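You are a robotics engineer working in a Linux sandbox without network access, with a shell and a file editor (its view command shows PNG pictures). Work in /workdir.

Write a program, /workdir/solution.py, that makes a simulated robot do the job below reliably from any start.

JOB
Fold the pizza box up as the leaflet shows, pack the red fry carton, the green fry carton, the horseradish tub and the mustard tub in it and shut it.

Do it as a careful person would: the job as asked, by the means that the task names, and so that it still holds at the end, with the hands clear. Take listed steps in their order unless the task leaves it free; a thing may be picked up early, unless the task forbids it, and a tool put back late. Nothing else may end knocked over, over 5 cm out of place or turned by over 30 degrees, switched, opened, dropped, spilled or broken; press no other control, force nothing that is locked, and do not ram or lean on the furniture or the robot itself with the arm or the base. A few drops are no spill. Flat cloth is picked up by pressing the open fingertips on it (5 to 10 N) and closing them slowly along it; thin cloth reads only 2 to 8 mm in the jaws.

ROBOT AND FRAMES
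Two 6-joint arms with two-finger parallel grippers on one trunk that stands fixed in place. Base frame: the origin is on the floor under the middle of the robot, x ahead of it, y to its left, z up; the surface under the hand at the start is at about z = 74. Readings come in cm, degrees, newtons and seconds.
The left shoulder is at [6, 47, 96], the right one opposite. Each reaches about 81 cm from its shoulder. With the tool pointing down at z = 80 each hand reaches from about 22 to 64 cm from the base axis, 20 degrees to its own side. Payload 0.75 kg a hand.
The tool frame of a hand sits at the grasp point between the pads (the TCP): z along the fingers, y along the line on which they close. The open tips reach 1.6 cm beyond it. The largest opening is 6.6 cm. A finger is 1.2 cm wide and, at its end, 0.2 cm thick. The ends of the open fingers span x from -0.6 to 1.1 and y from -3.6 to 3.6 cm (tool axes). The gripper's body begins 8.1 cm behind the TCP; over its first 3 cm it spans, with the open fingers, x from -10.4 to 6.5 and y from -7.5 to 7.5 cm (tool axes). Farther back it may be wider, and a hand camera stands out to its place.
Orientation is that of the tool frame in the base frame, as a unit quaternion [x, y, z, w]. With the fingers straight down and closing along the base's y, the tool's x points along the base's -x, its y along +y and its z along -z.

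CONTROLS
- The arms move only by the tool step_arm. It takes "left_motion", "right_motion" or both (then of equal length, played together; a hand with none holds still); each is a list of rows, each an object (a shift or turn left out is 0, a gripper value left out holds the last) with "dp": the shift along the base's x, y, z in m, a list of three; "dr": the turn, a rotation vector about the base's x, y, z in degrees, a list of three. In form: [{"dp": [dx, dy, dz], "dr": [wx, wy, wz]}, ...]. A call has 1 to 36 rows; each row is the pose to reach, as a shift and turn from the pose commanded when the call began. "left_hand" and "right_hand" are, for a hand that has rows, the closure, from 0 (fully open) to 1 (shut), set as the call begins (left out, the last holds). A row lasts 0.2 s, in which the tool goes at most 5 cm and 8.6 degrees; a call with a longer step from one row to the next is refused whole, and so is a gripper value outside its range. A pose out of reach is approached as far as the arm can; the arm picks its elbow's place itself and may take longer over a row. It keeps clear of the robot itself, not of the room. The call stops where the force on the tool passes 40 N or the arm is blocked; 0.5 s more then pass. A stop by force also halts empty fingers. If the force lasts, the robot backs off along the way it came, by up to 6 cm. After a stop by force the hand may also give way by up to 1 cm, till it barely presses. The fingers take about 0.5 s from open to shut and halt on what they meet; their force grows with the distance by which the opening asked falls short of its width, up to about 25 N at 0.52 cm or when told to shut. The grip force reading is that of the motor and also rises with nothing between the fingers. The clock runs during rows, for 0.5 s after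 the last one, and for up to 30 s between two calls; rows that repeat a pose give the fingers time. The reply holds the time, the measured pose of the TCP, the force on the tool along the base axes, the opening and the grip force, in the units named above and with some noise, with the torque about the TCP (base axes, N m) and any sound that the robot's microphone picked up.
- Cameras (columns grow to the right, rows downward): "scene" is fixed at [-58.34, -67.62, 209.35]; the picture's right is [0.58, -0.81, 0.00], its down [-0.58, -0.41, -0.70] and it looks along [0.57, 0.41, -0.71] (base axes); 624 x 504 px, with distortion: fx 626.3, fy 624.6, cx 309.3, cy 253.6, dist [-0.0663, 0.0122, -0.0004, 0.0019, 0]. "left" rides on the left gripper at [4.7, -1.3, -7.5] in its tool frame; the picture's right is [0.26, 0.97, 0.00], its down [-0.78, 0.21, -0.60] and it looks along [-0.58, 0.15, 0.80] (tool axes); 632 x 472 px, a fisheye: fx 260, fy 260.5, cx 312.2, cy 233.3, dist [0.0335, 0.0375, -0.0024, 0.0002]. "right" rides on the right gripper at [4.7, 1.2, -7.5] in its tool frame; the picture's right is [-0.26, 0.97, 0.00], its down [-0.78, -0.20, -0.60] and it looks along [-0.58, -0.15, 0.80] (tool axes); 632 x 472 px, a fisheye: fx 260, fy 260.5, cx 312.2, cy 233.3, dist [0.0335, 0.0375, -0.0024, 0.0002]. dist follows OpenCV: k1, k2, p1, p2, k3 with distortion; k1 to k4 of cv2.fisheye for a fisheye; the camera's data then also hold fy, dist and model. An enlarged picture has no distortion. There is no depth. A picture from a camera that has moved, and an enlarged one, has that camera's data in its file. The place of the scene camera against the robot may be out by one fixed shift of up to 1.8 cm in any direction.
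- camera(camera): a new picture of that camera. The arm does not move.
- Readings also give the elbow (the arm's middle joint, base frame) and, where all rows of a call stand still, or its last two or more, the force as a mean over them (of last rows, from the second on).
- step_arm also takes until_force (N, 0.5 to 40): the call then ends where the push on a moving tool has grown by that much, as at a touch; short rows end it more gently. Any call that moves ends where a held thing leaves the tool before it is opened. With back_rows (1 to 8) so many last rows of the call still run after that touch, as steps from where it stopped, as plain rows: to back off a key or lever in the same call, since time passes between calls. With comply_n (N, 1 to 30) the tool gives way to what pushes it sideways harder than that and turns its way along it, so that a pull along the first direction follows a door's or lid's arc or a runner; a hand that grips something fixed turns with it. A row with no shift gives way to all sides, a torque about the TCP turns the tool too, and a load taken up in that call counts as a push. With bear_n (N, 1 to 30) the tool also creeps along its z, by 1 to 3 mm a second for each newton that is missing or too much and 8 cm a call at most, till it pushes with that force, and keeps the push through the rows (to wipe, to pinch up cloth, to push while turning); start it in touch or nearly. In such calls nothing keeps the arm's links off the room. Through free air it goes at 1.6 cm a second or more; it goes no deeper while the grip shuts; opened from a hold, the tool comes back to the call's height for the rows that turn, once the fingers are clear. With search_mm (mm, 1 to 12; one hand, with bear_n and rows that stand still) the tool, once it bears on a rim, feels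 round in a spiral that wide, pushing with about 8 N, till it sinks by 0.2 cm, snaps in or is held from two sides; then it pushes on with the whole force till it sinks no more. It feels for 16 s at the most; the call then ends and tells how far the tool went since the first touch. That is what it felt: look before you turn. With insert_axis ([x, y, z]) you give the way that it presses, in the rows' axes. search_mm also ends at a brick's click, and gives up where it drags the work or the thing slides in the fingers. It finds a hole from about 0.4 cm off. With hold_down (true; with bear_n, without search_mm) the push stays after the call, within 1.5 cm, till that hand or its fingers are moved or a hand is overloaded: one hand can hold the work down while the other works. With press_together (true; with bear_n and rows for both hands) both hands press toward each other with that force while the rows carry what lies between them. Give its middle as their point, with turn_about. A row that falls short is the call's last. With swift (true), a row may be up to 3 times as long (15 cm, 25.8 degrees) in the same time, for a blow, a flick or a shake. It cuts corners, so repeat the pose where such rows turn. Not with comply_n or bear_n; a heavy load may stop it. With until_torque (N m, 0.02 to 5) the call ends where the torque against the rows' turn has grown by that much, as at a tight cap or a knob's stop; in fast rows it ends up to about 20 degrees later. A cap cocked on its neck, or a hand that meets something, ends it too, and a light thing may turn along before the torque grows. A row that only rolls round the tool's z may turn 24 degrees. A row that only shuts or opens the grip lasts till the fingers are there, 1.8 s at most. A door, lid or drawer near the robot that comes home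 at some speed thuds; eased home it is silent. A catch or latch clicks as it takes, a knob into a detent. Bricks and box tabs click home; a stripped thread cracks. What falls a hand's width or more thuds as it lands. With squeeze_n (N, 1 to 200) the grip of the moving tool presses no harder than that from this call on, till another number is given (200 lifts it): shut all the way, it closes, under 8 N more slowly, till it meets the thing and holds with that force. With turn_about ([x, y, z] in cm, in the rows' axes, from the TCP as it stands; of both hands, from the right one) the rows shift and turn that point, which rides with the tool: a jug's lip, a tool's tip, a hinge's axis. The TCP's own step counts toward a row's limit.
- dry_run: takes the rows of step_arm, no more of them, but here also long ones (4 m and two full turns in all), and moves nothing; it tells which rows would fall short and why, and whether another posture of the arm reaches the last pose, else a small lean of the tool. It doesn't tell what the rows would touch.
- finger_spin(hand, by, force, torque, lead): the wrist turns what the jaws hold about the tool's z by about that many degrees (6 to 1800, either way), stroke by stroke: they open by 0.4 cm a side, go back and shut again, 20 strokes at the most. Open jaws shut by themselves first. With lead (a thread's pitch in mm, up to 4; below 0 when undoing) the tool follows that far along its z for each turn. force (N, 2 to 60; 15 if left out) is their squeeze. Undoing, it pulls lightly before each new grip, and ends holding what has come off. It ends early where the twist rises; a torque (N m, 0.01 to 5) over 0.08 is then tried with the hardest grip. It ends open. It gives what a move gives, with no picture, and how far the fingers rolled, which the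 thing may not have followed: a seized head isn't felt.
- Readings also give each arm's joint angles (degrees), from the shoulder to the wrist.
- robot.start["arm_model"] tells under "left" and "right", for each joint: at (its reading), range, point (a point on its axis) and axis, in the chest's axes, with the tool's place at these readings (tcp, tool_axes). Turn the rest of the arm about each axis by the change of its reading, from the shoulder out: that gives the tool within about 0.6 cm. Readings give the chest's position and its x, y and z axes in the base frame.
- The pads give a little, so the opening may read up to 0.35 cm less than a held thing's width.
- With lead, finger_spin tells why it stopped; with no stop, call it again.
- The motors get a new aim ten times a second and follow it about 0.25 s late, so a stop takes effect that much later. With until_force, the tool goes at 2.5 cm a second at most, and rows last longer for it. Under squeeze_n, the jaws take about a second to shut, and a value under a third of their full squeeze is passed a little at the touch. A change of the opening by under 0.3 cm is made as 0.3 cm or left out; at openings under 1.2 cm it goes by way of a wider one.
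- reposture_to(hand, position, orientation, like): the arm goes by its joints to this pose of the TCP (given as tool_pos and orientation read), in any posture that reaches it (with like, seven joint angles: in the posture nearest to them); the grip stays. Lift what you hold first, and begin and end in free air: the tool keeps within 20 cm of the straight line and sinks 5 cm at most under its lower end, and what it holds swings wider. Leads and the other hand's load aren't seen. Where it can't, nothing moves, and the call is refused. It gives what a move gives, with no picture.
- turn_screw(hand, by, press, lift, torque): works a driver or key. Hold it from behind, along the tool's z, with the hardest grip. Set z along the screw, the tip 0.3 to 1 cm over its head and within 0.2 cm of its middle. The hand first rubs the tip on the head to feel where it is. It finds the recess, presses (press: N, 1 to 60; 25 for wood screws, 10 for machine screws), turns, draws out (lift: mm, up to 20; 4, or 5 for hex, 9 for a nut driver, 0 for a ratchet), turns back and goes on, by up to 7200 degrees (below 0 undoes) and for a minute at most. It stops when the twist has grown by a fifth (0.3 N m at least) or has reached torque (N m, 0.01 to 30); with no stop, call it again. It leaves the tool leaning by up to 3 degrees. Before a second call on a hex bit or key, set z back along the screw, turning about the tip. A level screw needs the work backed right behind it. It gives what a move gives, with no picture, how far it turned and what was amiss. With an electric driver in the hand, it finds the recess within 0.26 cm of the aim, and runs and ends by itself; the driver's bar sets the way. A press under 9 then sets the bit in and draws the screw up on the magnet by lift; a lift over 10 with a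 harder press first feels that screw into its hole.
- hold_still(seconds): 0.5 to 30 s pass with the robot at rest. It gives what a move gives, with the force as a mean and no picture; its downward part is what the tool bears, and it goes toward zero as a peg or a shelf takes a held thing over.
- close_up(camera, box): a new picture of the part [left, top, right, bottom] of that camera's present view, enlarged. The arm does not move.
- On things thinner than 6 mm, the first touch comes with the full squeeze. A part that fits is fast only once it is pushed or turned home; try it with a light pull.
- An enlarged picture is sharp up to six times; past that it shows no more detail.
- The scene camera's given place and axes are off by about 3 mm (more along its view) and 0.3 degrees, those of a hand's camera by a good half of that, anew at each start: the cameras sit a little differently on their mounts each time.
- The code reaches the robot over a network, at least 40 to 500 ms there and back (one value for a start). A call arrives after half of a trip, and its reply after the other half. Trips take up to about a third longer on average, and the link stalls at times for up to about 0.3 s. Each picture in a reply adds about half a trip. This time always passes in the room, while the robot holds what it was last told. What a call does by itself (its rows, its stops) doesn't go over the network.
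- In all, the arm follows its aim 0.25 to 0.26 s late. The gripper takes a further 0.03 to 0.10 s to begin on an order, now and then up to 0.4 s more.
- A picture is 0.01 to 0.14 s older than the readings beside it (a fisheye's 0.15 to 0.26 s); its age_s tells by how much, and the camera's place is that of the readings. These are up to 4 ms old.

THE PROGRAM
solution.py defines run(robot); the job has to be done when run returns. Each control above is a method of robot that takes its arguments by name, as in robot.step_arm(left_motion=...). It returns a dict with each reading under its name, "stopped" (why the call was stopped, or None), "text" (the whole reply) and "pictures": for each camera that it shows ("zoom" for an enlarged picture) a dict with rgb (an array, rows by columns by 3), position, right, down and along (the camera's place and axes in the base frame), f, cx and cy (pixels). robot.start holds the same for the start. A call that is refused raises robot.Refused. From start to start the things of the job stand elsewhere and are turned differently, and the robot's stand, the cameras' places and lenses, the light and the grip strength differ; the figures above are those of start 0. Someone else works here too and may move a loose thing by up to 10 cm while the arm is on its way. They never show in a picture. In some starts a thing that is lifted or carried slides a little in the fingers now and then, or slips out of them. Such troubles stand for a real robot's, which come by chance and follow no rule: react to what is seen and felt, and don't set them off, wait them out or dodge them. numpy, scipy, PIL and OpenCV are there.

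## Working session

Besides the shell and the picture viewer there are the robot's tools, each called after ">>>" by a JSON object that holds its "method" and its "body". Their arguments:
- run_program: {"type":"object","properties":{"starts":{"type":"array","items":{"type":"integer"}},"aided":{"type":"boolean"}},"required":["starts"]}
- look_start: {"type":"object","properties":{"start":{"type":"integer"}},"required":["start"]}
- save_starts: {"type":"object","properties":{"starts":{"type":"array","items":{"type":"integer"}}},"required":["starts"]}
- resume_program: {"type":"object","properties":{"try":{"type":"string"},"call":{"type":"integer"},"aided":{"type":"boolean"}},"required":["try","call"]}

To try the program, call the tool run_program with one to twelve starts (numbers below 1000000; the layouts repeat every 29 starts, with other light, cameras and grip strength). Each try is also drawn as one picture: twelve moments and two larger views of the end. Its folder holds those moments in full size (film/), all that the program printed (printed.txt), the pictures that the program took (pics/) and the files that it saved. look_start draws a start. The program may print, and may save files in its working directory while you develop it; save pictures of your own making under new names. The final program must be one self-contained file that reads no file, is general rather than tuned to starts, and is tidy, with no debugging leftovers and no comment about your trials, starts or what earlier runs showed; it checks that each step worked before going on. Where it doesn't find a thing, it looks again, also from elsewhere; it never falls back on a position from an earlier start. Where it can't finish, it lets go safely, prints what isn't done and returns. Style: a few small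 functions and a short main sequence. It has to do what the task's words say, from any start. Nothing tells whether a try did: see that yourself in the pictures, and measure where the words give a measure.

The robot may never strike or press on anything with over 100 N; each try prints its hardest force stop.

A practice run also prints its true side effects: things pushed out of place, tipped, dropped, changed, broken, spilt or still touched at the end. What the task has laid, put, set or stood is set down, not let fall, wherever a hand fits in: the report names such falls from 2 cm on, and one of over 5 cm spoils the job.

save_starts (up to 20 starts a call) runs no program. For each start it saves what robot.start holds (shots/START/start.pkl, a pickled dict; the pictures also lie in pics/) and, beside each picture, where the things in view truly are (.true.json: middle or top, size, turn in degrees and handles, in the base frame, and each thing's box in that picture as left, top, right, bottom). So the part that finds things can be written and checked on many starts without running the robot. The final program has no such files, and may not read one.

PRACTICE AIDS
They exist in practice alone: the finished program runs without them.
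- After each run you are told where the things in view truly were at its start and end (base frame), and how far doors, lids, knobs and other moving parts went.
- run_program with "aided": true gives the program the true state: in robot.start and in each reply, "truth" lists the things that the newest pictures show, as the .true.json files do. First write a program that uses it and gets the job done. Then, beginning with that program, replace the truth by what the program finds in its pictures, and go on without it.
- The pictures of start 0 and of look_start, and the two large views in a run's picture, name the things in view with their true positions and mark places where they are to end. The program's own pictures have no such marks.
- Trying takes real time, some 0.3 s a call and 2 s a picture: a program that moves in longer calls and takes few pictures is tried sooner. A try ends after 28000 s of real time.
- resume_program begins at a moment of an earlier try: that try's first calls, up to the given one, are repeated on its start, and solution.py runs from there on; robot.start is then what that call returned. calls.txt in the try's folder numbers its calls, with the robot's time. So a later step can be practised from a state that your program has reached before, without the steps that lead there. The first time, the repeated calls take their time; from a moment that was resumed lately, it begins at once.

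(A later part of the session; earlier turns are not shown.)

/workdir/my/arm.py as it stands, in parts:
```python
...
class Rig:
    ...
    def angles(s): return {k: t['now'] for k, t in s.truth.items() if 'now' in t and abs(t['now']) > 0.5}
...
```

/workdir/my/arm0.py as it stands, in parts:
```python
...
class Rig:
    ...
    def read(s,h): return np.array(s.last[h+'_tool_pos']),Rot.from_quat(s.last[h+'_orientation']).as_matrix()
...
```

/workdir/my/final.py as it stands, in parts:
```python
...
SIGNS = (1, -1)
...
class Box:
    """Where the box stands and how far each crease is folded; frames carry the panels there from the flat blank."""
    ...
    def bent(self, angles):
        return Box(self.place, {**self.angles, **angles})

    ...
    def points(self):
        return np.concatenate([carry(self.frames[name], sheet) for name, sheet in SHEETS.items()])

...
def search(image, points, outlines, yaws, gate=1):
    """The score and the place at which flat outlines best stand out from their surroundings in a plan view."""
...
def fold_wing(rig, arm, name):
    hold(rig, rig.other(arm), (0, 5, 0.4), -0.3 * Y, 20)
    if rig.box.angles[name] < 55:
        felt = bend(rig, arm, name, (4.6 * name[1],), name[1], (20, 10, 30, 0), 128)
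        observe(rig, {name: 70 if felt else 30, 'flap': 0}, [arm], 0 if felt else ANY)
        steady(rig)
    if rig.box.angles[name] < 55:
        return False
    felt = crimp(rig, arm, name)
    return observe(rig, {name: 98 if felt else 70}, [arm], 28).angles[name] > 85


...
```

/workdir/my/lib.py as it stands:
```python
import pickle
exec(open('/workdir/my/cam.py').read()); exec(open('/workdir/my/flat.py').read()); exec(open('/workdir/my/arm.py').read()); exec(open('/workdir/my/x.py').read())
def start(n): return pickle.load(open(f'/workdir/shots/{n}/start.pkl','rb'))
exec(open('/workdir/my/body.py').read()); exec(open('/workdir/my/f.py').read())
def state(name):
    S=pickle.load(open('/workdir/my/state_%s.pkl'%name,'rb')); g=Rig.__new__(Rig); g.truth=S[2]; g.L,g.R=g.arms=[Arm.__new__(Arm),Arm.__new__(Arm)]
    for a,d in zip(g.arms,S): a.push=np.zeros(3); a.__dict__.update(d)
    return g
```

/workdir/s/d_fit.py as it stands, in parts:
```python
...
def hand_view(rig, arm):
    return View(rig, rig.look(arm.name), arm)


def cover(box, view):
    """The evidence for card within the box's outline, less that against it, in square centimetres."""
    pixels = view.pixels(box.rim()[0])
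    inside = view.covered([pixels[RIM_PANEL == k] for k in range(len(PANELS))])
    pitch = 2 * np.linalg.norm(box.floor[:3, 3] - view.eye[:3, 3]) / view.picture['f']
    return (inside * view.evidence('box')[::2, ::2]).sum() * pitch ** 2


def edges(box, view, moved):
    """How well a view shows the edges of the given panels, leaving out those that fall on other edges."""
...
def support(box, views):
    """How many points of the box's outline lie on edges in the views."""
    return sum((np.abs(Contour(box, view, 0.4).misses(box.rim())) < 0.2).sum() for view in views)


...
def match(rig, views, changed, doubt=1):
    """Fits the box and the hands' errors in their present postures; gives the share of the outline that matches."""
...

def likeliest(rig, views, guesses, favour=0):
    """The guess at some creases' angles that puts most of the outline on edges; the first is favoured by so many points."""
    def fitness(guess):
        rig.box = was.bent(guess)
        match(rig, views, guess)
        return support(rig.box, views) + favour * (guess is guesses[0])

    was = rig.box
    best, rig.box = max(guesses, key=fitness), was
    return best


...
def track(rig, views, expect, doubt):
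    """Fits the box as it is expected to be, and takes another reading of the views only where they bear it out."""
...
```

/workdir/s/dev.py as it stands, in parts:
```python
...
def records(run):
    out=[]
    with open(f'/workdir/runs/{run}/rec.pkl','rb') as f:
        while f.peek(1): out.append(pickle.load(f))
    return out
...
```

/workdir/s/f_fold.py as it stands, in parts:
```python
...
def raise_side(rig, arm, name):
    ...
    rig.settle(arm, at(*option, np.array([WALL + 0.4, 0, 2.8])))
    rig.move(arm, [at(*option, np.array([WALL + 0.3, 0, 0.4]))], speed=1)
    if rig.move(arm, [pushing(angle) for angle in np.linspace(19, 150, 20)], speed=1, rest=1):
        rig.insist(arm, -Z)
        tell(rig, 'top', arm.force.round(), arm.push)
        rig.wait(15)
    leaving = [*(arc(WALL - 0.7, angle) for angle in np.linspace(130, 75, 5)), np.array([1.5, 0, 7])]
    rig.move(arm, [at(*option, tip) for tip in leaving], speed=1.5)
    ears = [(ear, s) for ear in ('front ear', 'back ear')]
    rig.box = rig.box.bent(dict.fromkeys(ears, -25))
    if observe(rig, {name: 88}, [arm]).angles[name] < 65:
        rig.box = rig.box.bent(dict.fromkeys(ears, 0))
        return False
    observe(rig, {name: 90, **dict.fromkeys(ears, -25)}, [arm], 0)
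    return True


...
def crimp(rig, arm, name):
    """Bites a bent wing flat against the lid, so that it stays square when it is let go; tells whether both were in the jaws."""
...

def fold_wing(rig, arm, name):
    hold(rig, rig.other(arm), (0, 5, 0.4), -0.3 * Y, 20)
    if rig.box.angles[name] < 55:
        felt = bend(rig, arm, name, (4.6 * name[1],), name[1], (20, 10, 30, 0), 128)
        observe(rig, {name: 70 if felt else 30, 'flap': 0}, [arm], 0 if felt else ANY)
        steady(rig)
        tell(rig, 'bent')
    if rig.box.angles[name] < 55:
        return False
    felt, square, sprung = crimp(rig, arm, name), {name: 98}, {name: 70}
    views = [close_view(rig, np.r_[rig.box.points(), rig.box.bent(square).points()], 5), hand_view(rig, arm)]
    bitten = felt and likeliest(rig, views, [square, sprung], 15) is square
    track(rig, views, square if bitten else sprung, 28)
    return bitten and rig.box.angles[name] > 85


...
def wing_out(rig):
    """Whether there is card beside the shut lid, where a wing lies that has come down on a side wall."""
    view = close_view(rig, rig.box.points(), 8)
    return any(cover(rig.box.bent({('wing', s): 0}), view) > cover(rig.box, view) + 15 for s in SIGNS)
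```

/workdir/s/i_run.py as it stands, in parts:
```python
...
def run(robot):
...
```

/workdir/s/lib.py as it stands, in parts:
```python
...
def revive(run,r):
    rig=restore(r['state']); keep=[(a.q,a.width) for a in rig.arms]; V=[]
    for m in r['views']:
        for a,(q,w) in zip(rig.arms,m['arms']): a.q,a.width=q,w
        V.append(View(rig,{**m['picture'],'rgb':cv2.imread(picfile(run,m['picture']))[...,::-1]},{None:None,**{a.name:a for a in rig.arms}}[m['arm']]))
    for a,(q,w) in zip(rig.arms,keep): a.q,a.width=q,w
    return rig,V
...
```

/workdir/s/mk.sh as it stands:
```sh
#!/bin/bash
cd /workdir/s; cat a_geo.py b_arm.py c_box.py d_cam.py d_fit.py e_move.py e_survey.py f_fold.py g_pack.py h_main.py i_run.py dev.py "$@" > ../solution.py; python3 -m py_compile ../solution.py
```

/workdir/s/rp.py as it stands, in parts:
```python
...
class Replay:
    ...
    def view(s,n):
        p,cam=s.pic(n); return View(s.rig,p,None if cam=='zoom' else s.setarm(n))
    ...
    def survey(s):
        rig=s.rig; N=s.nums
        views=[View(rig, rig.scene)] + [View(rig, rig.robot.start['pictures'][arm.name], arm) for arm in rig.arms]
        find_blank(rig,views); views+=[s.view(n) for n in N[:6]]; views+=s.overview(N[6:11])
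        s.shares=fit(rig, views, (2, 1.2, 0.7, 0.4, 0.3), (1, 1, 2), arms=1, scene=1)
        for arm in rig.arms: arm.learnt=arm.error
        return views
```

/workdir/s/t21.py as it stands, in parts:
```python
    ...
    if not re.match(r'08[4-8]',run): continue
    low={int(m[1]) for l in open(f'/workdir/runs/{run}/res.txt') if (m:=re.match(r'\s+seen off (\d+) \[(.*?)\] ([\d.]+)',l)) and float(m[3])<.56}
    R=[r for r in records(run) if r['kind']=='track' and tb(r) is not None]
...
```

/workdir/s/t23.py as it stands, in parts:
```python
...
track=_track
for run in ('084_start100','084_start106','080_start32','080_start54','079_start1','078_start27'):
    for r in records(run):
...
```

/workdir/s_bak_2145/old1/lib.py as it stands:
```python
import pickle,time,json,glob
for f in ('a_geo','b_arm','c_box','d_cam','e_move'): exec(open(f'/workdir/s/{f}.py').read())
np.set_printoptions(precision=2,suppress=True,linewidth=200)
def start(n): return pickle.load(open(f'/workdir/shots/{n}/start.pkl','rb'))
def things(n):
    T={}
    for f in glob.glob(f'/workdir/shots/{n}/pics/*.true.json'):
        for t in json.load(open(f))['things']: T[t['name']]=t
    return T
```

```bash
cd /workdir/s; cat > /tmp/w6.py <<'E'
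exec(open('/workdir/s/rp.py').read())
from multiprocessing import Pool
def test(rig,V,w):
    rig.box=rig.box.bent({w:98}); match(rig,V,[w]); b=rig.box; s=support(b,V)
    return round(b.angles[w]),[int(support(b.bent({w:a}),V)-s) for a in (68,72,76)],round(sum(cover(b.bent({w:72}),v)-cover(b,v) for v in V)/5,1)
def job(run):
    res=[]
    if run.startswith('095'):
        r=Replay(run); rig=r.rig; r.survey(); w=('wing',1)
        ang={'front':89.5,'top':81.5,'inner':98,**dict.fromkeys(product(('side','front ear'),SIGNS),90),**dict.fromkeys(product(('back ear',),SIGNS),96),'back':37,'lid':-3,'flap':3,('wing',-1):98,('wing',1):0}
        rig.box=Box((39.47,-10.83,-5),ang); match(rig,[r.view(404),r.view(405)],{})
        rig.box=rig.box.bent({w:70}); match(rig,[r.view(412),r.view(413)],{w:70});match(rig,[r.view(416),r.view(417)],{})
        return [(run,72,*test(rig,[r.view(425),r.view(426)],w)) for _ in range(2)]
    L=open(f'/workdir/runs/{run}/res.txt').read().split('\n')
    for r in records(run):
        if r['kind']=='track' and len(r['expect'])==1 and list(r['expect'])[0][0]=='wing':
            (w,e),=r['expect'].items(); n=r['state']['n']
            sh=[l for l in L if re.match(r'\[(\d+) \d+s\] shut ',l) and n-4<=int(l[1:].split()[0])<=n]
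            if not sh: continue
            t=98 if re.search(r'W[+-]=1[67]\d',sh[-1]) else 72
            if t==98 and int(run[:3])<86: continue
            rig,V=revive(run,r); res.append((run,t,*test(rig,V,w)))
    return res
runs=['095_start283','080_start54','080_start49','078_start11','078_start16','078_start18','078_start23']+[d.split('/')[-2] for d in sorted(glob.glob('/workdir/runs/08[68]*/rec.pkl'))]
def safe(run):
    try: return job(run)
    except Exception as e: print(run,repr(e)); return []
with Pool(2) as p: R=sum(p.map(safe,runs,1),[])
for r in R:
    if r[1]==72: print(r)
P=sorted([r for r in R if r[1]==98],key=lambda r:-max(r[3])); print(len(P)); [print(r) for r in P[:7]]; print('cover',sorted(r[4] for r in P)[-6:])
E
time OMP_NUM_THREADS=1 OPENBLAS_NUM_THREADS=1 timeout 110 python3 /tmp/w6.py
```

```text
('095_start283', 72, 75, [-20, 2, -3], np.float64(0.5))
('095_start283', 72, 97, [15, 36, 29], np.float64(8.3))
('080_start54', 72, 94, [21, 28, 3], np.float64(1.2))
('080_start54', 72, 95, [35, 36, 28], np.float64(9.8))
('080_start49', 72, 73, [-35, 0, -29], np.float64(0.1))
('078_start11', 72, 100, [17, 21, -5], np.float64(1.7))
('078_start11', 72, 94, [16, 26, 2], np.float64(1.0))
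('078_start16', 72, 100, [2, 8, 0], np.float64(1.7))
('078_start18', 72, 100, [38, 20, -4], np.float64(5.9))
('078_start23', 72, 100, [4, 29, 13], np.float64(1.4))
('088_start177', 72, 72, [-7, 1, -12], np.float64(0.1))
46
('088_start195', 98, 100, [3, 3, 1], np.float64(0.0))
('088_start181', 98, 99, [-40, 1, -3], np.float64(-1.2))
('088_start196', 98, 98, [0, 0, 1], np.float64(-0.1))
('088_start179', 98, 98, [0, 0, 0], np.float64(-2.4))
('086_start155', 98, 103, [-1, -1, -1], np.float64(-0.1))
('088_start177', 98, 98, [-1, -2, -2], np.float64(-0.5))
('088_start188', 98, 101, [-1, -1, -1], np.float64(-0.4))
cover [np.float64(-0.5), np.float64(-0.4), np.float64(-0.4), np.float64(-0.1), np.float64(-0.1), np.float64(0.0)]
real	1m18.615s
user	2m29.384s
sys	0m1.811s
```

```bash
cd /workdir/s; python3 - <<'E'
def rep(f,a,b):
    t=open(f).read(); assert t.count(a)==1,(f,a); open(f,'w').write(t.replace(a,b))
rep('d_fit.py','''guesses, favour=0):
    """The guess at some creases' angles that puts most of the outline on edges; the first is favoured by so many points."""''','''guesses):
    """The guess at some creases' angles that puts most of the box's outline on edges."""''')
rep('d_fit.py',''' + favour * (guess is guesses[0])''','')
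rep('f_fold.py','''    felt, square, sprung = crimp(rig, arm, name), {name: 98}, {name: 70}
    views = [close_view(rig, np.r_[rig.box.points(), rig.box.bent(square).points()], 5), hand_view(rig, arm)]
    bitten = felt and likeliest(rig, views, [square, sprung], 15) is square
    track(rig, views, square if bitten else sprung, 28)
    return bitten and rig.box.angles[name] > 85
''','''    felt = crimp(rig, arm, name)
    return read_wing(rig, arm, name, 98 if felt else 70) > 85 and felt
''')
rep('f_fold.py','''def fold_wing(rig, arm, name):''','''def read_wing(rig, arm, name, expect):
    """A wing's angle after the bite. The shadow in its crease can pass for its edge, so the angles of a missed wing are tried too."""
    def evidence(box):
        return support(box, views) + sum(cover(box, view) for view in views)

    views = [close_view(rig, np.r_[rig.box.points(), rig.box.bent({name: expect}).points()], 5), hand_view(rig, arm)]
    track(rig, views, {name: expect}, 28)
    missed = max((rig.box.bent({name: angle}) for angle in (68, 72, 76)), key=evidence)
    if evidence(missed) > evidence(rig.box) + 9:
        rig.box = missed
    return rig.box.angles[name]


def fold_wing(rig, arm, name):''')
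E
python3 final.py /workdir/solution.py; cp ../solution.py ../my/final_v4.py; diff ../my/final_v3.py ../my/final_v4.py
cat > /tmp/w7.py <<'E'
exec(open('/workdir/s/rp.py').read()); track=_track
def use(V):
    global close_view,hand_view
    close_view=lambda *a: V[0]; hand_view=lambda *a: V[1]
for run in sys.argv[1:]:
  for r in records(run):
    if r['kind']=='track' and len(r['expect'])==1 and list(r['expect'])[0][0]=='wing' and (r['sure']==28 or r['state']['n'] in (403,417)):
        (w,e),=r['expect'].items(); rig,V=revive(run,r); use(V); print(run,w,e,round(read_wing(rig,V[1].arm,w,98)),flush=True)
print(wing_out(rig), likeliest(rig,V,[{'back':52},{'back':36}]))
E
timeout 40 python3 /tmp/w7.py 080_start54 088_start177 088_start195 & timeout 40 python3 /tmp/w7.py 088_start181 088_start196 088_start179 086_start155; wait
```

```text
1801 lines; over 140: 0 max 139
longest functions [(37, 'raise_side'), (28, 'transfer'), (27, 'fit'), (26, 'travel'), (25, 'pry'), (25, 'play'), (24, 'track'), (23, 'push_ear')]
687a688,699
> def likeliest(rig, views, guesses):
>     """The guess at some creases' angles that puts most of the box's outline on edges."""
>     def fitness(guess):
>         rig.box = was.bent(guess)
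>         match(rig, views, guess)
>         return support(rig.box, views)
> 
>     was = rig.box
>     best, rig.box = max(guesses, key=fitness), was
>     return best
> 
> 
1352a1365,1377
> def read_wing(rig, arm, name, expect):
>     """A wing's angle after the bite. The shadow in its crease can pass for its edge, so the angles of a missed wing are tried too."""
>     def evidence(box):
>         return support(box, views) + sum(cover(box, view) for view in views)
> 
>     views = [close_view(rig, np.r_[rig.box.points(), rig.box.bent({name: expect}).points()], 5), hand_view(rig, arm)]
>     track(rig, views, {name: expect}, 28)
>     missed = max((rig.box.bent({name: angle}) for angle in (68, 72, 76)), key=evidence)
>     if evidence(missed) > evidence(rig.box) + 9:
>         rig.box = missed
>     return rig.box.angles[name]
> 
> 
1362c1387
<     return observe(rig, {name: 98 if felt else 70}, [arm], 28).angles[name] > 85
---
>     return read_wing(rig, arm, name, 98 if felt else 70) > 85 and felt
1460,1466c1485,1486
<     def fitness(guess):
<         rig.box = was.bent(guess)
<         match(rig, views, guess)
<         return support(rig.box, views)
< 
<     was, guesses = rig.box, [{'back': 52, 'lid': 54, 'flap': 45}, {'back': 30, 'lid': 0, 'flap': 60}]
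<     views = [close_view(rig, np.concatenate([was.bent(guess).points() for guess in guesses]), 5)]
---
>     guesses = [{'back': 52, 'lid': 54, 'flap': 45}, {'back': 30, 'lid': 0, 'flap': 60}]
>     views = [close_view(rig, np.concatenate([rig.box.bent(guess).points() for guess in guesses]), 5)]
1468,1469c1488
<     likeliest, rig.box = max(guesses, key=fitness), was
<     track(rig, views, likeliest, ANY)
---
>     track(rig, views, likeliest(rig, views, guesses), ANY)
1495a1515,1520
> def wing_out(rig):
>     """Whether there is card beside the shut lid, where a wing lies that has come down on a side wall."""
>     view = close_view(rig, rig.box.points(), 8)
>     return any(cover(rig.box.bent({('wing', s): 0}), view) > cover(rig.box, view) + 15 for s in SIGNS)
> 
> 
1770a1796,1797
>         if wing_out(rig):
>             print('Not done: a wing of the lid has come down outside the box')
088_start181 ('wing', 1) 98 95
080_start54 ('wing', -1) 72 71
088_start181 ('wing', -1) 98 99
080_start54 ('wing', -1) 98 71
088_start177 ('wing', 1) 98 98
088_start196 ('wing', -1) 98 98
088_start177 ('wing', -1) 98 72
088_start196 ('wing', 1) 98 99
088_start177 ('wing', -1) 98 96
088_start179 ('wing', 1) 98 98
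088_start195 ('wing', 1) 98 100
088_start179 ('wing', -1) 98 99
088_start195 ('wing', -1) 98 99
086_start155 ('wing', 1) 98 103
086_start155 ('wing', -1) 98 96
False {'back': 36}
False {'back': 36}
```

>>> {"method": "run_program", "body": {"starts": [283,341,323,334,335,337,339,342,343,344,345,347], "aided": false}}

```text
start 283: the program ran to its end; ended at 1124 s after 607 calls; force stops 0; side effects: none; picture: runs/096_start283/film.png
truly, at the start (base frame, cm): pizza box middle [50.5, -3.0, 74.1], turned 6.0 degrees; red fry carton middle [39.4, -33.1, 75.2], turned -135.0 degrees; pizza box inside top [50.5, -2.8, 74.3], turned 6.0 degrees; green fry carton middle [59.8, -27.6, 75.2], turned 72.0 degrees; horseradish tub middle [29.2, 39.3, 75.3], turned 91.0 degrees; mustard tub middle [65.6, 38.3, 75.3], turned 5.0 degrees; pizza box left back ear middle [37.5, 7.9, 74.1], turned to 0.0 degrees (shut 90.0, open 0.0); pizza box left lid wing middle [37.2, 20.2, 74.1], turned to 0.0 degrees (shut 90.0, open 0.0); pizza box back wall middle [49.2, 9.3, 74.1], turned to -0.0 degrees (shut 90.0, open 0.0); pizza box lid middle [47.9, 21.0, 74.1], turned to 0.0 degrees (shut 90.0, open 0.0); pizza box left side middle [38.8, -4.3, 74.1], turned to 0.0 degrees (shut 90.0, open 0.0); pizza box left front ear middle [40.1, -16.4, 74.1], turned to -0.0 degrees (shut 90.0, open 0.0); pizza box lid flap middle [46.7, 32.3, 74.1], turned to 0.0 degrees (shut 90.0, open 0.0); pizza box right lid wing middle [58.6, 22.5, 74.1], turned to 0.0 degrees (shut 90.0, open 0.0); pizza box right back ear middle [60.9, 10.5, 74.1], turned to 0.0 degrees (shut 90.0, open 0.0); pizza box front wall middle [51.9, -15.2, 74.1], turned to -0.0 degrees (shut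 90.0, open 0.0)
truly, at the end (base frame, cm): pizza box middle [36.4, -2.8, 74.1], turned -3.0 degrees; pizza box inside top [36.4, -2.6, 74.3], turned -3.0 degrees; blue peg tin middle [42.0, -46.0, 75.5], turned -90.0 degrees; clothes peg middle [41.0, -55.5, 74.5], turned -90.0 degrees; pizza box wall top middle [35.9, -12.1, 79.5], turned to 80.2 degrees (shut 90.0, open 0.0); breaded fry middle [37.3, 61.7, 75.3], turned -93.0 degrees; pizza box front wall middle [35.8, -12.4, 76.8], turned to 89.6 degrees (shut 90.0, open 0.0); pizza box inner wall middle [35.9, -11.7, 77.0], turned to 99.0 degrees (shut 90.0, open 0.0); pizza box lid flap middle [35.9, -11.3, 76.6], turned to 86.3 degrees (shut 90.0, open 0.0); breaded fry middle [37.3, 66.9, 75.3], turned -89.0 degrees; pizza box left back ear middle [30.8, 6.9, 76.8], turned to 89.5 degrees (shut 90.0, open 0.0); pizza box back wall middle [37.0, 7.0, 76.8], turned to 88.4 degrees (shut 90.0, open 0.0); breaded fry middle [50.7, 61.7, 75.3], turned -89.0 degrees; pizza box left side middle [27.3, -2.2, 76.8], turned to 89.6 degrees (shut 90.0, open 0.0); breaded fry middle [37.3, 72.1, 75.3], turned -92.0 degrees; pizza box lid middle [36.5, -2.1, 79.1], turned to 93.6 degrees (shut 90.0, open 0.0)
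truly, parts that move: pizza box left back ear turns from 90 (shut) to 0 (open) degrees: 0 at the start, -44.6 to 172 on the way, 89.5 at the end; pizza box left lid wing turns from 90 (shut) to 0 (open) degrees: 0 at the start, -0.2 to 172 on the way, 98.5 at the end; pizza box back wall turns from 90 (shut) to 0 (open) degrees: -0 at the start, -0 to 90.7 on the way, 88.4 at the end; pizza box lid turns from 90 (shut) to 0 (open) degrees: 0 at the start, -12.3 to 93.6 on the way, 93.6 at the end; pizza box left side turns from 90 (shut) to 0 (open) degrees: 0 at the start, 0 to 150.8 on the way, 89.6 at the end; pizza box left front ear turns from 90 (shut) to 0 (open) degrees: -0 at the start, -44.7 to 152.4 on the way, 89.6 at the end; pizza box lid flap turns from 90 (shut) to 0 (open) degrees: 0 at the start, -19.9 to 115.7 on the way, 86.3 at the end; pizza box right lid wing turns from 90 (shut) to 0 (open) degrees: 0 at the start, 0 to 172 on the way, 98.3 at the end

start 341: the program ran to its end; ended at 1154 s after 615 calls; force stops 1, the hardest at 46 N; side effects: none; picture: runs/096_start341/film.png
truly, at the start (base frame, cm): pizza box middle [50.5, -3.0, 74.1], turned 6.0 degrees; red fry carton middle [39.4, -33.1, 75.2], turned -135.0 degrees; pizza box inside top [50.5, -2.8, 74.3], turned 6.0 degrees; green fry carton middle [59.8, -27.6, 75.2], turned 72.0 degrees; horseradish tub middle [29.2, 39.3, 75.3], turned 91.0 degrees; mustard tub middle [65.6, 38.3, 75.3], turned 5.0 degrees; pizza box left lid wing middle [37.2, 20.2, 74.1], turned to 0.0 degrees (shut 90.0, open 0.0); pizza box lid middle [47.9, 21.0, 74.1], turned to 0.0 degrees (shut 90.0, open 0.0); pizza box lid flap middle [46.7, 32.3, 74.1], turned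 to 0.0 degrees (shut 90.0, open 0.0); pizza box left back ear middle [37.5, 7.9, 74.1], turned to 0.0 degrees (shut 90.0, open 0.0); pizza box back wall middle [49.2, 9.3, 74.1], turned to -0.0 degrees (shut 90.0, open 0.0); pizza box right lid wing middle [58.6, 22.5, 74.1], turned to 0.0 degrees (shut 90.0, open 0.0); pizza box left front ear middle [40.1, -16.4, 74.1], turned to -0.0 degrees (shut 90.0, open 0.0); pizza box left side middle [38.8, -4.3, 74.1], turned to 0.0 degrees (shut 90.0, open 0.0); pizza box right back ear middle [60.9, 10.5, 74.1], turned to 0.0 degrees (shut 90.0, open 0.0); pizza box front wall middle [51.9, -15.2, 74.1], turned to -0.0 degrees (shut 90.0, open 0.0)
truly, at the end (base frame, cm): pizza box middle [35.6, -1.5, 74.1], turned -8.0 degrees; pizza box inside top [35.7, -1.3, 74.3], turned -8.0 degrees; blue peg tin middle [42.0, -46.0, 75.5], turned -90.0 degrees; clothes peg middle [41.0, -55.5, 74.5], turned -90.0 degrees; breaded fry middle [37.3, 61.7, 75.3], turned -93.0 degrees; pizza box wall top middle [34.4, -10.7, 79.5], turned to 81.3 degrees (shut 90.0, open 0.0); pizza box front wall middle [34.3, -11.1, 76.8], turned to 89.5 degrees (shut 90.0, open 0.0); pizza box inner wall middle [34.4, -10.4, 76.9], turned to 97.9 degrees (shut 90.0, open 0.0); pizza box left back ear middle [30.7, 8.6, 76.8], turned to 89.7 degrees (shut 90.0, open 0.0); breaded fry middle [37.3, 66.9, 75.3], turned -89.0 degrees; pizza box back wall middle [36.9, 8.2, 76.8], turned to 88.0 degrees (shut 90.0, open 0.0); breaded fry middle [50.7, 61.7, 75.3], turned -89.0 degrees; breaded fry middle [37.3, 72.1, 75.3], turned -92.0 degrees; steel fry tray middle [44.0, 69.5, 74.6], turned -90.0 degrees; pizza box lid middle [35.7, -0.8, 79.1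], turned to 94.0 degrees (shut 90.0, open 0.0); breaded fry middle [50.7, 66.9, 75.3], turned -92.0 degrees
truly, parts that move: pizza box left lid wing turns from 90 (shut) to 0 (open) degrees: 0 at the start, 0 to 172 on the way, 98.1 at the end; pizza box lid turns from 90 (shut) to 0 (open) degrees: 0 at the start, -8.3 to 94 on the way, 94 at the end; pizza box lid flap turns from 90 (shut) to 0 (open) degrees: 0 at the start, -23.3 to 116.8 on the way, 85.8 at the end; pizza box left back ear turns from 90 (shut) to 0 (open) degrees: 0 at the start, -56.3 to 172 on the way, 89.7 at the end; pizza box back wall turns from 90 (shut) to 0 (open) degrees: -0 at the start, -0 to 90.8 on the way, 88 at the end; pizza box right lid wing turns from 90 (shut) to 0 (open) degrees: 0 at the start, 0 to 172 on the way, 98.1 at the end; pizza box left front ear turns from 90 (shut) to 0 (open) degrees: -0 at the start, -56.3 to 154.2 on the way, 89.6 at the end; pizza box left side turns from 90 (shut) to 0 (open) degrees: 0 at the start, 0 to 154.1 on the way, 89.6 at the end

start 323: the program ran to its end; ended at 1069 s after 542 calls; force stops 1, the hardest at 40 N; side effects: none; picture: runs/096_start323/film.png
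truly, at the start (base frame, cm): pizza box middle [44.5, 11.0, 74.1], turned -175.0 degrees; red fry carton middle [38.6, -38.6, 75.2], turned -13.0 degrees; pizza box inside top [44.5, 10.9, 74.3], turned -175.0 degrees; green fry carton middle [68.2, -24.2, 75.2], turned 16.0 degrees; horseradish tub middle [58.0, 36.6, 75.3], turned 12.0 degrees; mustard tub middle [39.2, 39.4, 75.3], turned -138.0 degrees; pizza box right back ear middle [33.9, -2.3, 74.1], turned to 0.0 degrees (shut 90.0, open 0.0); pizza box right lid wing middle [36.1, -14.4, 74.1], turned to 0.0 degrees (shut 90.0, open 0.0); pizza box inner wall middle [42.8, 29.2, 74.1], turned to -0.0 degrees (shut 90.0, open 0.0); pizza box wall top middle [43.1, 26.3, 74.1], turned to -0.0 degrees (shut 90.0, open 0.0); pizza box front wall middle [43.4, 23.3, 74.1], turned to -0.0 degrees (shut 90.0, open 0.0); pizza box back wall middle [45.7, -1.2, 74.1], turned to -0.0 degrees (shut 90.0, open 0.0); pizza box lid middle [46.8, -13.0, 74.1], turned to 0.0 degrees (shut 90.0, open 0.0); pizza box right front ear middle [31.6, 22.1, 74.1], turned to -0.0 degrees (shut 90.0, open 0.0); pizza box left front ear middle [55.1, 24.3, 74.1], turned to -0.0 degrees (shut 90.0, open 0.0); pizza box right side middle [32.8, 9.9, 74.1], turned to 0.0 degrees (shut 90.0, open 0.0)
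truly, at the end (base frame, cm): pizza box middle [35.5, 3.3, 74.1], turned -177.0 degrees; pizza box inside top [35.5, 3.1, 74.3], turned -177.0 degrees; breaded fry middle [37.3, 51.7, 75.3], turned -93.0 degrees; breaded fry middle [37.3, 56.9, 75.3], turned -89.0 degrees; pizza box wall top middle [35.1, 12.6, 79.5], turned to 80.5 degrees (shut 90.0, open 0.0); pizza box right front ear middle [28.9, 12.3, 76.8], turned to 89.6 degrees (shut 90.0, open 0.0); blue peg tin middle [42.0, -56.0, 75.5], turned -90.0 degrees; pizza box front wall middle [35.1, 12.9, 76.8], turned to 89.5 degrees (shut 90.0, open 0.0); pizza box inner wall middle [35.1, 12.2, 77.0], turned to 98.6 degrees (shut 90.0, open 0.0); pizza box lid flap middle [35.1, 11.8, 76.6], turned to 86.0 degrees (shut 90.0, open 0.0); breaded fry middle [37.3, 62.1, 75.3], turned -92.0 degrees; breaded fry middle [50.7, 51.7, 75.3], turned -89.0 degrees; steel fry tray middle [44.0, 59.5, 74.6], turned -90.0 degrees; breaded fry middle [50.7, 56.9, 75.3], turned -92.0 degrees; breaded fry middle [37.3, 67.3, 75.3], turned -88.0 degrees; pizza box right back ear middle [29.7, -6.4, 76.8], turned to 89.5 degrees (shut 90.0, open 0.0)
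truly, parts that move: pizza box right back ear turns from 90 (shut) to 0 (open) degrees: 0 at the start, -55.5 to 172 on the way, 89.5 at the end; pizza box right lid wing turns from 90 (shut) to 0 (open) degrees: 0 at the start, -0.1 to 172 on the way, 98.3 at the end; pizza box inner wall turns from 90 (shut) to 0 (open) degrees: -0 at the start, -0 to 107.7 on the way, 98.6 at the end; pizza box wall top turns from 90 (shut) to 0 (open) degrees: -0 at the start, -0.1 to 97 on the way, 80.5 at the end; pizza box front wall turns from 90 (shut) to 0 (open) degrees: -0 at the start, -0.2 to 90.5 on the way, 89.5 at the end; pizza box back wall turns from 90 (shut) to 0 (open) degrees: -0 at the start, -0 to 90.8 on the way, 88.2 at the end; pizza box lid turns from 90 (shut) to 0 (open) degrees: 0 at the start, -6.8 to 93.9 on the way, 93.9 at the end; pizza box right front ear turns from 90 (shut) to 0 (open) degrees: -0 at the start, -55.5 to 151.7 on the way, 89.6 at the end

start 334: the program ran to its end; ended at 1202 s after 621 calls; force stops 0; side effects: none; picture: runs/096_start334/film.png
truly, at the start (base frame, cm): pizza box middle [45.3, 11.2, 74.1], turned -170.0 degrees; red fry carton middle [51.6, -33.0, 75.2], turned -152.0 degrees; pizza box inside top [45.3, 11.0, 74.3], turned -170.0 degrees; green fry carton middle [69.9, -30.8, 75.2], turned 176.0 degrees; horseradish tub middle [59.7, 31.9, 75.3], turned 66.0 degrees; mustard tub middle [72.6, 38.5, 75.3], turned -65.0 degrees; pizza box right back ear middle [35.8, -2.9, 74.1], turned to 0.0 degrees (shut 90.0, open 0.0); pizza box right lid wing middle [38.9, -14.8, 74.1], turned to 0.0 degrees (shut 90.0, open 0.0); pizza box right front ear middle [31.6, 21.2, 74.1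], turned to -0.0 degrees (shut 90.0, open 0.0); pizza box front wall middle [43.2, 23.3, 74.1], turned to -0.0 degrees (shut 90.0, open 0.0); pizza box wall top middle [42.7, 26.3, 74.1], turned to -0.0 degrees (shut 90.0, open 0.0); pizza box inner wall middle [42.2, 29.2, 74.1], turned to -0.0 degrees (shut 90.0, open 0.0); pizza box back wall middle [47.4, -1.0, 74.1], turned to -0.0 degrees (shut 90.0, open 0.0); pizza box lid middle [49.4, -12.6, 74.1], turned to 0.0 degrees (shut 90.0, open 0.0); pizza box right side middle [33.7, 9.2, 74.1], turned to 0.0 degrees (shut 90.0, open 0.0); pizza box left front ear middle [54.8, 25.3, 74.1], turned to -0.0 degrees (shut 90.0, open 0.0)
truly, at the end (base frame, cm): pizza box middle [36.3, 4.0, 74.1], turned -175.0 degrees; pizza box inside top [36.3, 3.8, 74.3], turned -175.0 degrees; pizza box wall top middle [35.4, 13.3, 79.5], turned to 80.4 degrees (shut 90.0, open 0.0); blue peg tin middle [47.0, -51.0, 75.5], turned -90.0 degrees; breaded fry middle [42.3, 56.7, 75.3], turned -93.0 degrees; pizza box front wall middle [35.4, 13.6, 76.8], turned to 89.5 degrees (shut 90.0, open 0.0); pizza box inner wall middle [35.5, 12.9, 77.0], turned to 98.7 degrees (shut 90.0, open 0.0); pizza box lid flap middle [35.5, 12.5, 76.6], turned to 85.5 degrees (shut 90.0, open 0.0); breaded fry middle [42.3, 61.9, 75.3], turned -89.0 degrees; clothes peg middle [46.0, -60.5, 74.5], turned -90.0 degrees; pizza box right back ear middle [30.9, -5.9, 76.8], turned to 89.8 degrees (shut 90.0, open 0.0); pizza box back wall middle [37.2, -5.8, 76.8], turned to 87.8 degrees (shut 90.0, open 0.0); breaded fry middle [42.3, 67.1, 75.3], turned -92.0 degrees; pizza box lid middle [36.3, 3.3, 79.1], turned to 94.3 degrees (shut 90.0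, open 0.0); pizza box right side middle [27.2, 3.1, 76.8], turned to 89.6 degrees (shut 90.0, open 0.0); breaded fry middle [55.7, 56.7, 75.3], turned -89.0 degrees
truly, parts that move: pizza box right back ear turns from 90 (shut) to 0 (open) degrees: 0 at the start, -52.4 to 172 on the way, 89.8 at the end; pizza box right lid wing turns from 90 (shut) to 0 (open) degrees: 0 at the start, 0 to 172 on the way, 97.2 at the end; pizza box right front ear turns from 90 (shut) to 0 (open) degrees: -0 at the start, -52.5 to 154.7 on the way, 89.6 at the end; pizza box front wall turns from 90 (shut) to 0 (open) degrees: -0 at the start, -0.2 to 90 on the way, 89.5 at the end; pizza box wall top turns from 90 (shut) to 0 (open) degrees: -0 at the start, -0.1 to 96.5 on the way, 80.4 at the end; pizza box inner wall turns from 90 (shut) to 0 (open) degrees: -0 at the start, -0 to 110 on the way, 98.7 at the end; pizza box back wall turns from 90 (shut) to 0 (open) degrees: -0 at the start, -0.3 to 90.8 on the way, 87.8 at the end; pizza box lid turns from 90 (shut) to 0 (open) degrees: 0 at the start, -6.5 to 94.3 on the way, 94.3 at the end

start 335: the program ran to its end; ended at 1204 s after 515 calls; force stops 0; side effects: none; picture: runs/096_start335/film.png
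truly, at the start (base frame, cm): pizza box middle [47.6, 21.5, 74.1], turned -170.0 degrees; red fry carton middle [38.8, -31.7, 75.2], turned 160.0 degrees; pizza box inside top [47.6, 21.4, 74.3], turned -170.0 degrees; green fry carton middle [63.5, -25.6, 75.2], turned -92.0 degrees; horseradish tub middle [43.5, 48.3, 75.3], turned -44.0 degrees; mustard tub middle [60.5, 47.0, 75.3], turned -104.0 degrees; pizza box right lid wing middle [41.1, -4.4, 74.1], turned to 0.0 degrees (shut 90.0, open 0.0); pizza box right back ear middle [38.0, 7.5, 74.1], turned to 0.0 degrees (shut 90.0, open 0.0); pizza box lid middle [51.7, -2.2, 74.1], turned to 0.0 degrees (shut 90.0, open 0.0); pizza box front wall middle [45.5, 33.7, 74.1], turned to -0.0 degrees (shut 90.0, open 0.0); pizza box wall top middle [45.0, 36.6, 74.1], turned to -0.0 degrees (shut 90.0, open 0.0); pizza box inner wall middle [44.5, 39.5, 74.1], turned to -0.0 degrees (shut 90.0, open 0.0); pizza box right front ear middle [33.9, 31.6, 74.1], turned to -0.0 degrees (shut 90.0, open 0.0); pizza box lid flap middle [53.6, -13.4, 74.1], turned to 0.0 degrees (shut 90.0, open 0.0); pizza box back wall middle [49.7, 9.4, 74.1], turned to -0.0 degrees (shut 90.0, open 0.0); pizza box right side middle [35.9, 19.5, 74.1], turned to 0.0 degrees (shut 90.0, open 0.0)
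truly, at the end (base frame, cm): pizza box middle [35.1, 3.7, 74.1], turned -171.0 degrees; pizza box inside top [35.1, 3.5, 74.3], turned -171.0 degrees; blue peg tin middle [47.0, -46.0, 75.5], turned -90.0 degrees; pizza box wall top middle [33.6, 12.9, 79.5], turned to 81.8 degrees (shut 90.0, open 0.0); pizza box front wall middle [33.6, 13.2, 76.8], turned to 89.5 degrees (shut 90.0, open 0.0); pizza box inner wall middle [33.7, 12.5, 76.9], turned to 97.4 degrees (shut 90.0, open 0.0); pizza box lid flap middle [33.8, 12.1, 76.6], turned to 85.6 degrees (shut 90.0, open 0.0); clothes peg middle [46.0, -55.5, 74.5], turned -90.0 degrees; breaded fry middle [42.3, 61.7, 75.3], turned -93.0 degrees; pizza box right back ear middle [30.4, -6.5, 76.8], turned to 90.0 degrees (shut 90.0, open 0.0); breaded fry middle [42.3, 66.9, 75.3], turned -89.0 degrees; pizza box back wall middle [36.7, -6.0, 76.8], turned to 87.8 degrees (shut 90.0, open 0.0); pizza box lid middle [35.2, 3.0, 79.1], turned to 94.2 degrees (shut 90.0, open 0.0); pizza box right side middle [26.1, 2.2, 76.8], turned to 89.6 degrees (shut 90.0, open 0.0); pizza box right lid wing middle [26.9, 1.9, 77.0], turned to 98.5 degrees (shut 90.0, open 0.0); pizza box left side middle [44.2, 5.1, 76.8], turned to 89.6 degrees (shut 90.0, open 0.0)
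truly, parts that move: pizza box right lid wing turns from 90 (shut) to 0 (open) degrees: 0 at the start, 0 to 172 on the way, 98.5 at the end; pizza box right back ear turns from 90 (shut) to 0 (open) degrees: 0 at the start, -51.4 to 172 on the way, 90 at the end; pizza box lid turns from 90 (shut) to 0 (open) degrees: 0 at the start, -7.9 to 94.2 on the way, 94.2 at the end; pizza box front wall turns from 90 (shut) to 0 (open) degrees: -0 at the start, -0.2 to 90.5 on the way, 89.5 at the end; pizza box wall top turns from 90 (shut) to 0 (open) degrees: -0 at the start, -0.1 to 95.9 on the way, 81.8 at the end; pizza box inner wall turns from 90 (shut) to 0 (open) degrees: -0 at the start, -0.1 to 109.7 on the way, 97.4 at the end; pizza box right front ear turns from 90 (shut) to 0 (open) degrees: -0 at the start, -51.4 to 154.1 on the way, 89.6 at the end; pizza box lid flap turns from 90 (shut) to 0 (open) degrees: 0 at the start, -18.8 to 116.8 on the way, 85.6 at the end

start 337: the program ran to its end; ended at 1203 s after 553 calls; force stops 0; side effects: none; picture: runs/096_start337/film.png
truly, at the start (base frame, cm): pizza box middle [49.1, 20.7, 74.1], turned 165.0 degrees; red fry carton middle [44.9, -29.5, 75.2], turned 64.0 degrees; pizza box inside top [49.1, 20.5, 74.3], turned 165.0 degrees; green fry carton middle [59.1, -28.3, 75.2], turned 139.0 degrees; horseradish tub middle [47.8, 50.2, 75.3], turned -128.0 degrees; mustard tub middle [35.4, 41.0, 75.3], turned -158.0 degrees; pizza box right front ear middle [40.8, 35.5, 74.1], turned to -0.0 degrees (shut 90.0, open 0.0); pizza box front wall middle [52.2, 32.6, 74.1], turned to -0.0 degrees (shut 90.0, open 0.0); pizza box wall top middle [53.0, 35.5, 74.1], turned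 to -0.0 degrees (shut 90.0, open 0.0); pizza box inner wall middle [53.8, 38.4, 74.1], turned to -0.0 degrees (shut 90.0, open 0.0); pizza box right side middle [37.7, 23.7, 74.1], turned to 0.0 degrees (shut 90.0, open 0.0); pizza box right lid wing middle [32.5, -0.2, 74.1], turned to 0.0 degrees (shut 90.0, open 0.0); pizza box lid flap middle [40.1, -13.6, 74.1], turned to 0.0 degrees (shut 90.0, open 0.0); pizza box lid middle [43.0, -2.6, 74.1], turned to 0.0 degrees (shut 90.0, open 0.0); pizza box left front ear middle [63.6, 29.6, 74.1], turned to -0.0 degrees (shut 90.0, open 0.0); pizza box left side middle [60.6, 17.7, 74.1], turned to 0.0 degrees (shut 90.0, open 0.0)
truly, at the end (base frame, cm): pizza box middle [35.5, 3.4, 74.1], turned -172.0 degrees; pizza box inside top [35.6, 3.3, 74.3], turned -172.0 degrees; blue peg tin middle [47.0, -46.0, 75.5], turned -90.0 degrees; pizza box wall top middle [34.2, 12.7, 79.5], turned to 80.2 degrees (shut 90.0, open 0.0); pizza box front wall middle [34.2, 13.0, 76.8], turned to 89.5 degrees (shut 90.0, open 0.0); pizza box inner wall middle [34.3, 12.3, 77.0], turned to 98.9 degrees (shut 90.0, open 0.0); pizza box lid flap middle [34.4, 11.9, 76.6], turned to 85.6 degrees (shut 90.0, open 0.0); clothes peg middle [46.0, -55.5, 74.5], turned -90.0 degrees; breaded fry middle [42.3, 61.7, 75.3], turned -93.0 degrees; pizza box right back ear middle [30.7, -6.7, 76.8], turned to 89.8 degrees (shut 90.0, open 0.0); pizza box back wall middle [36.9, -6.2, 76.8], turned to 87.8 degrees (shut 90.0, open 0.0); breaded fry middle [42.3, 66.9, 75.3], turned -89.0 degrees; pizza box lid middle [35.6, 2.7, 79.1], turned to 94.3 degrees (shut 90.0, open 0.0); pizza box right side middle [26.5, 2.2, 76.8], turned to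 89.6 degrees (shut 90.0, open 0.0); pizza box right lid wing middle [27.3, 1.8, 77.0], turned to 98.1 degrees (shut 90.0, open 0.0); pizza box left side middle [44.6, 4.7, 76.8], turned to 89.6 degrees (shut 90.0, open 0.0)
truly, parts that move: pizza box right front ear turns from 90 (shut) to 0 (open) degrees: -0 at the start, -38.3 to 155.4 on the way, 89.6 at the end; pizza box front wall turns from 90 (shut) to 0 (open) degrees: -0 at the start, -0.2 to 90.6 on the way, 89.5 at the end; pizza box wall top turns from 90 (shut) to 0 (open) degrees: -0 at the start, -0.1 to 95.8 on the way, 80.2 at the end; pizza box inner wall turns from 90 (shut) to 0 (open) degrees: -0 at the start, -0.1 to 110 on the way, 98.9 at the end; pizza box right side turns from 90 (shut) to 0 (open) degrees: 0 at the start, 0 to 149.2 on the way, 89.6 at the end; pizza box right lid wing turns from 90 (shut) to 0 (open) degrees: 0 at the start, -0.2 to 172 on the way, 98.1 at the end; pizza box lid flap turns from 90 (shut) to 0 (open) degrees: 0 at the start, -17.4 to 115.3 on the way, 85.6 at the end; pizza box lid turns from 90 (shut) to 0 (open) degrees: 0 at the start, -8.6 to 94.3 on the way, 94.3 at the end

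start 339: the program ran to its end; ended at 1134 s after 543 calls; force stops 0; side effects: none; picture: runs/096_start339/film.png
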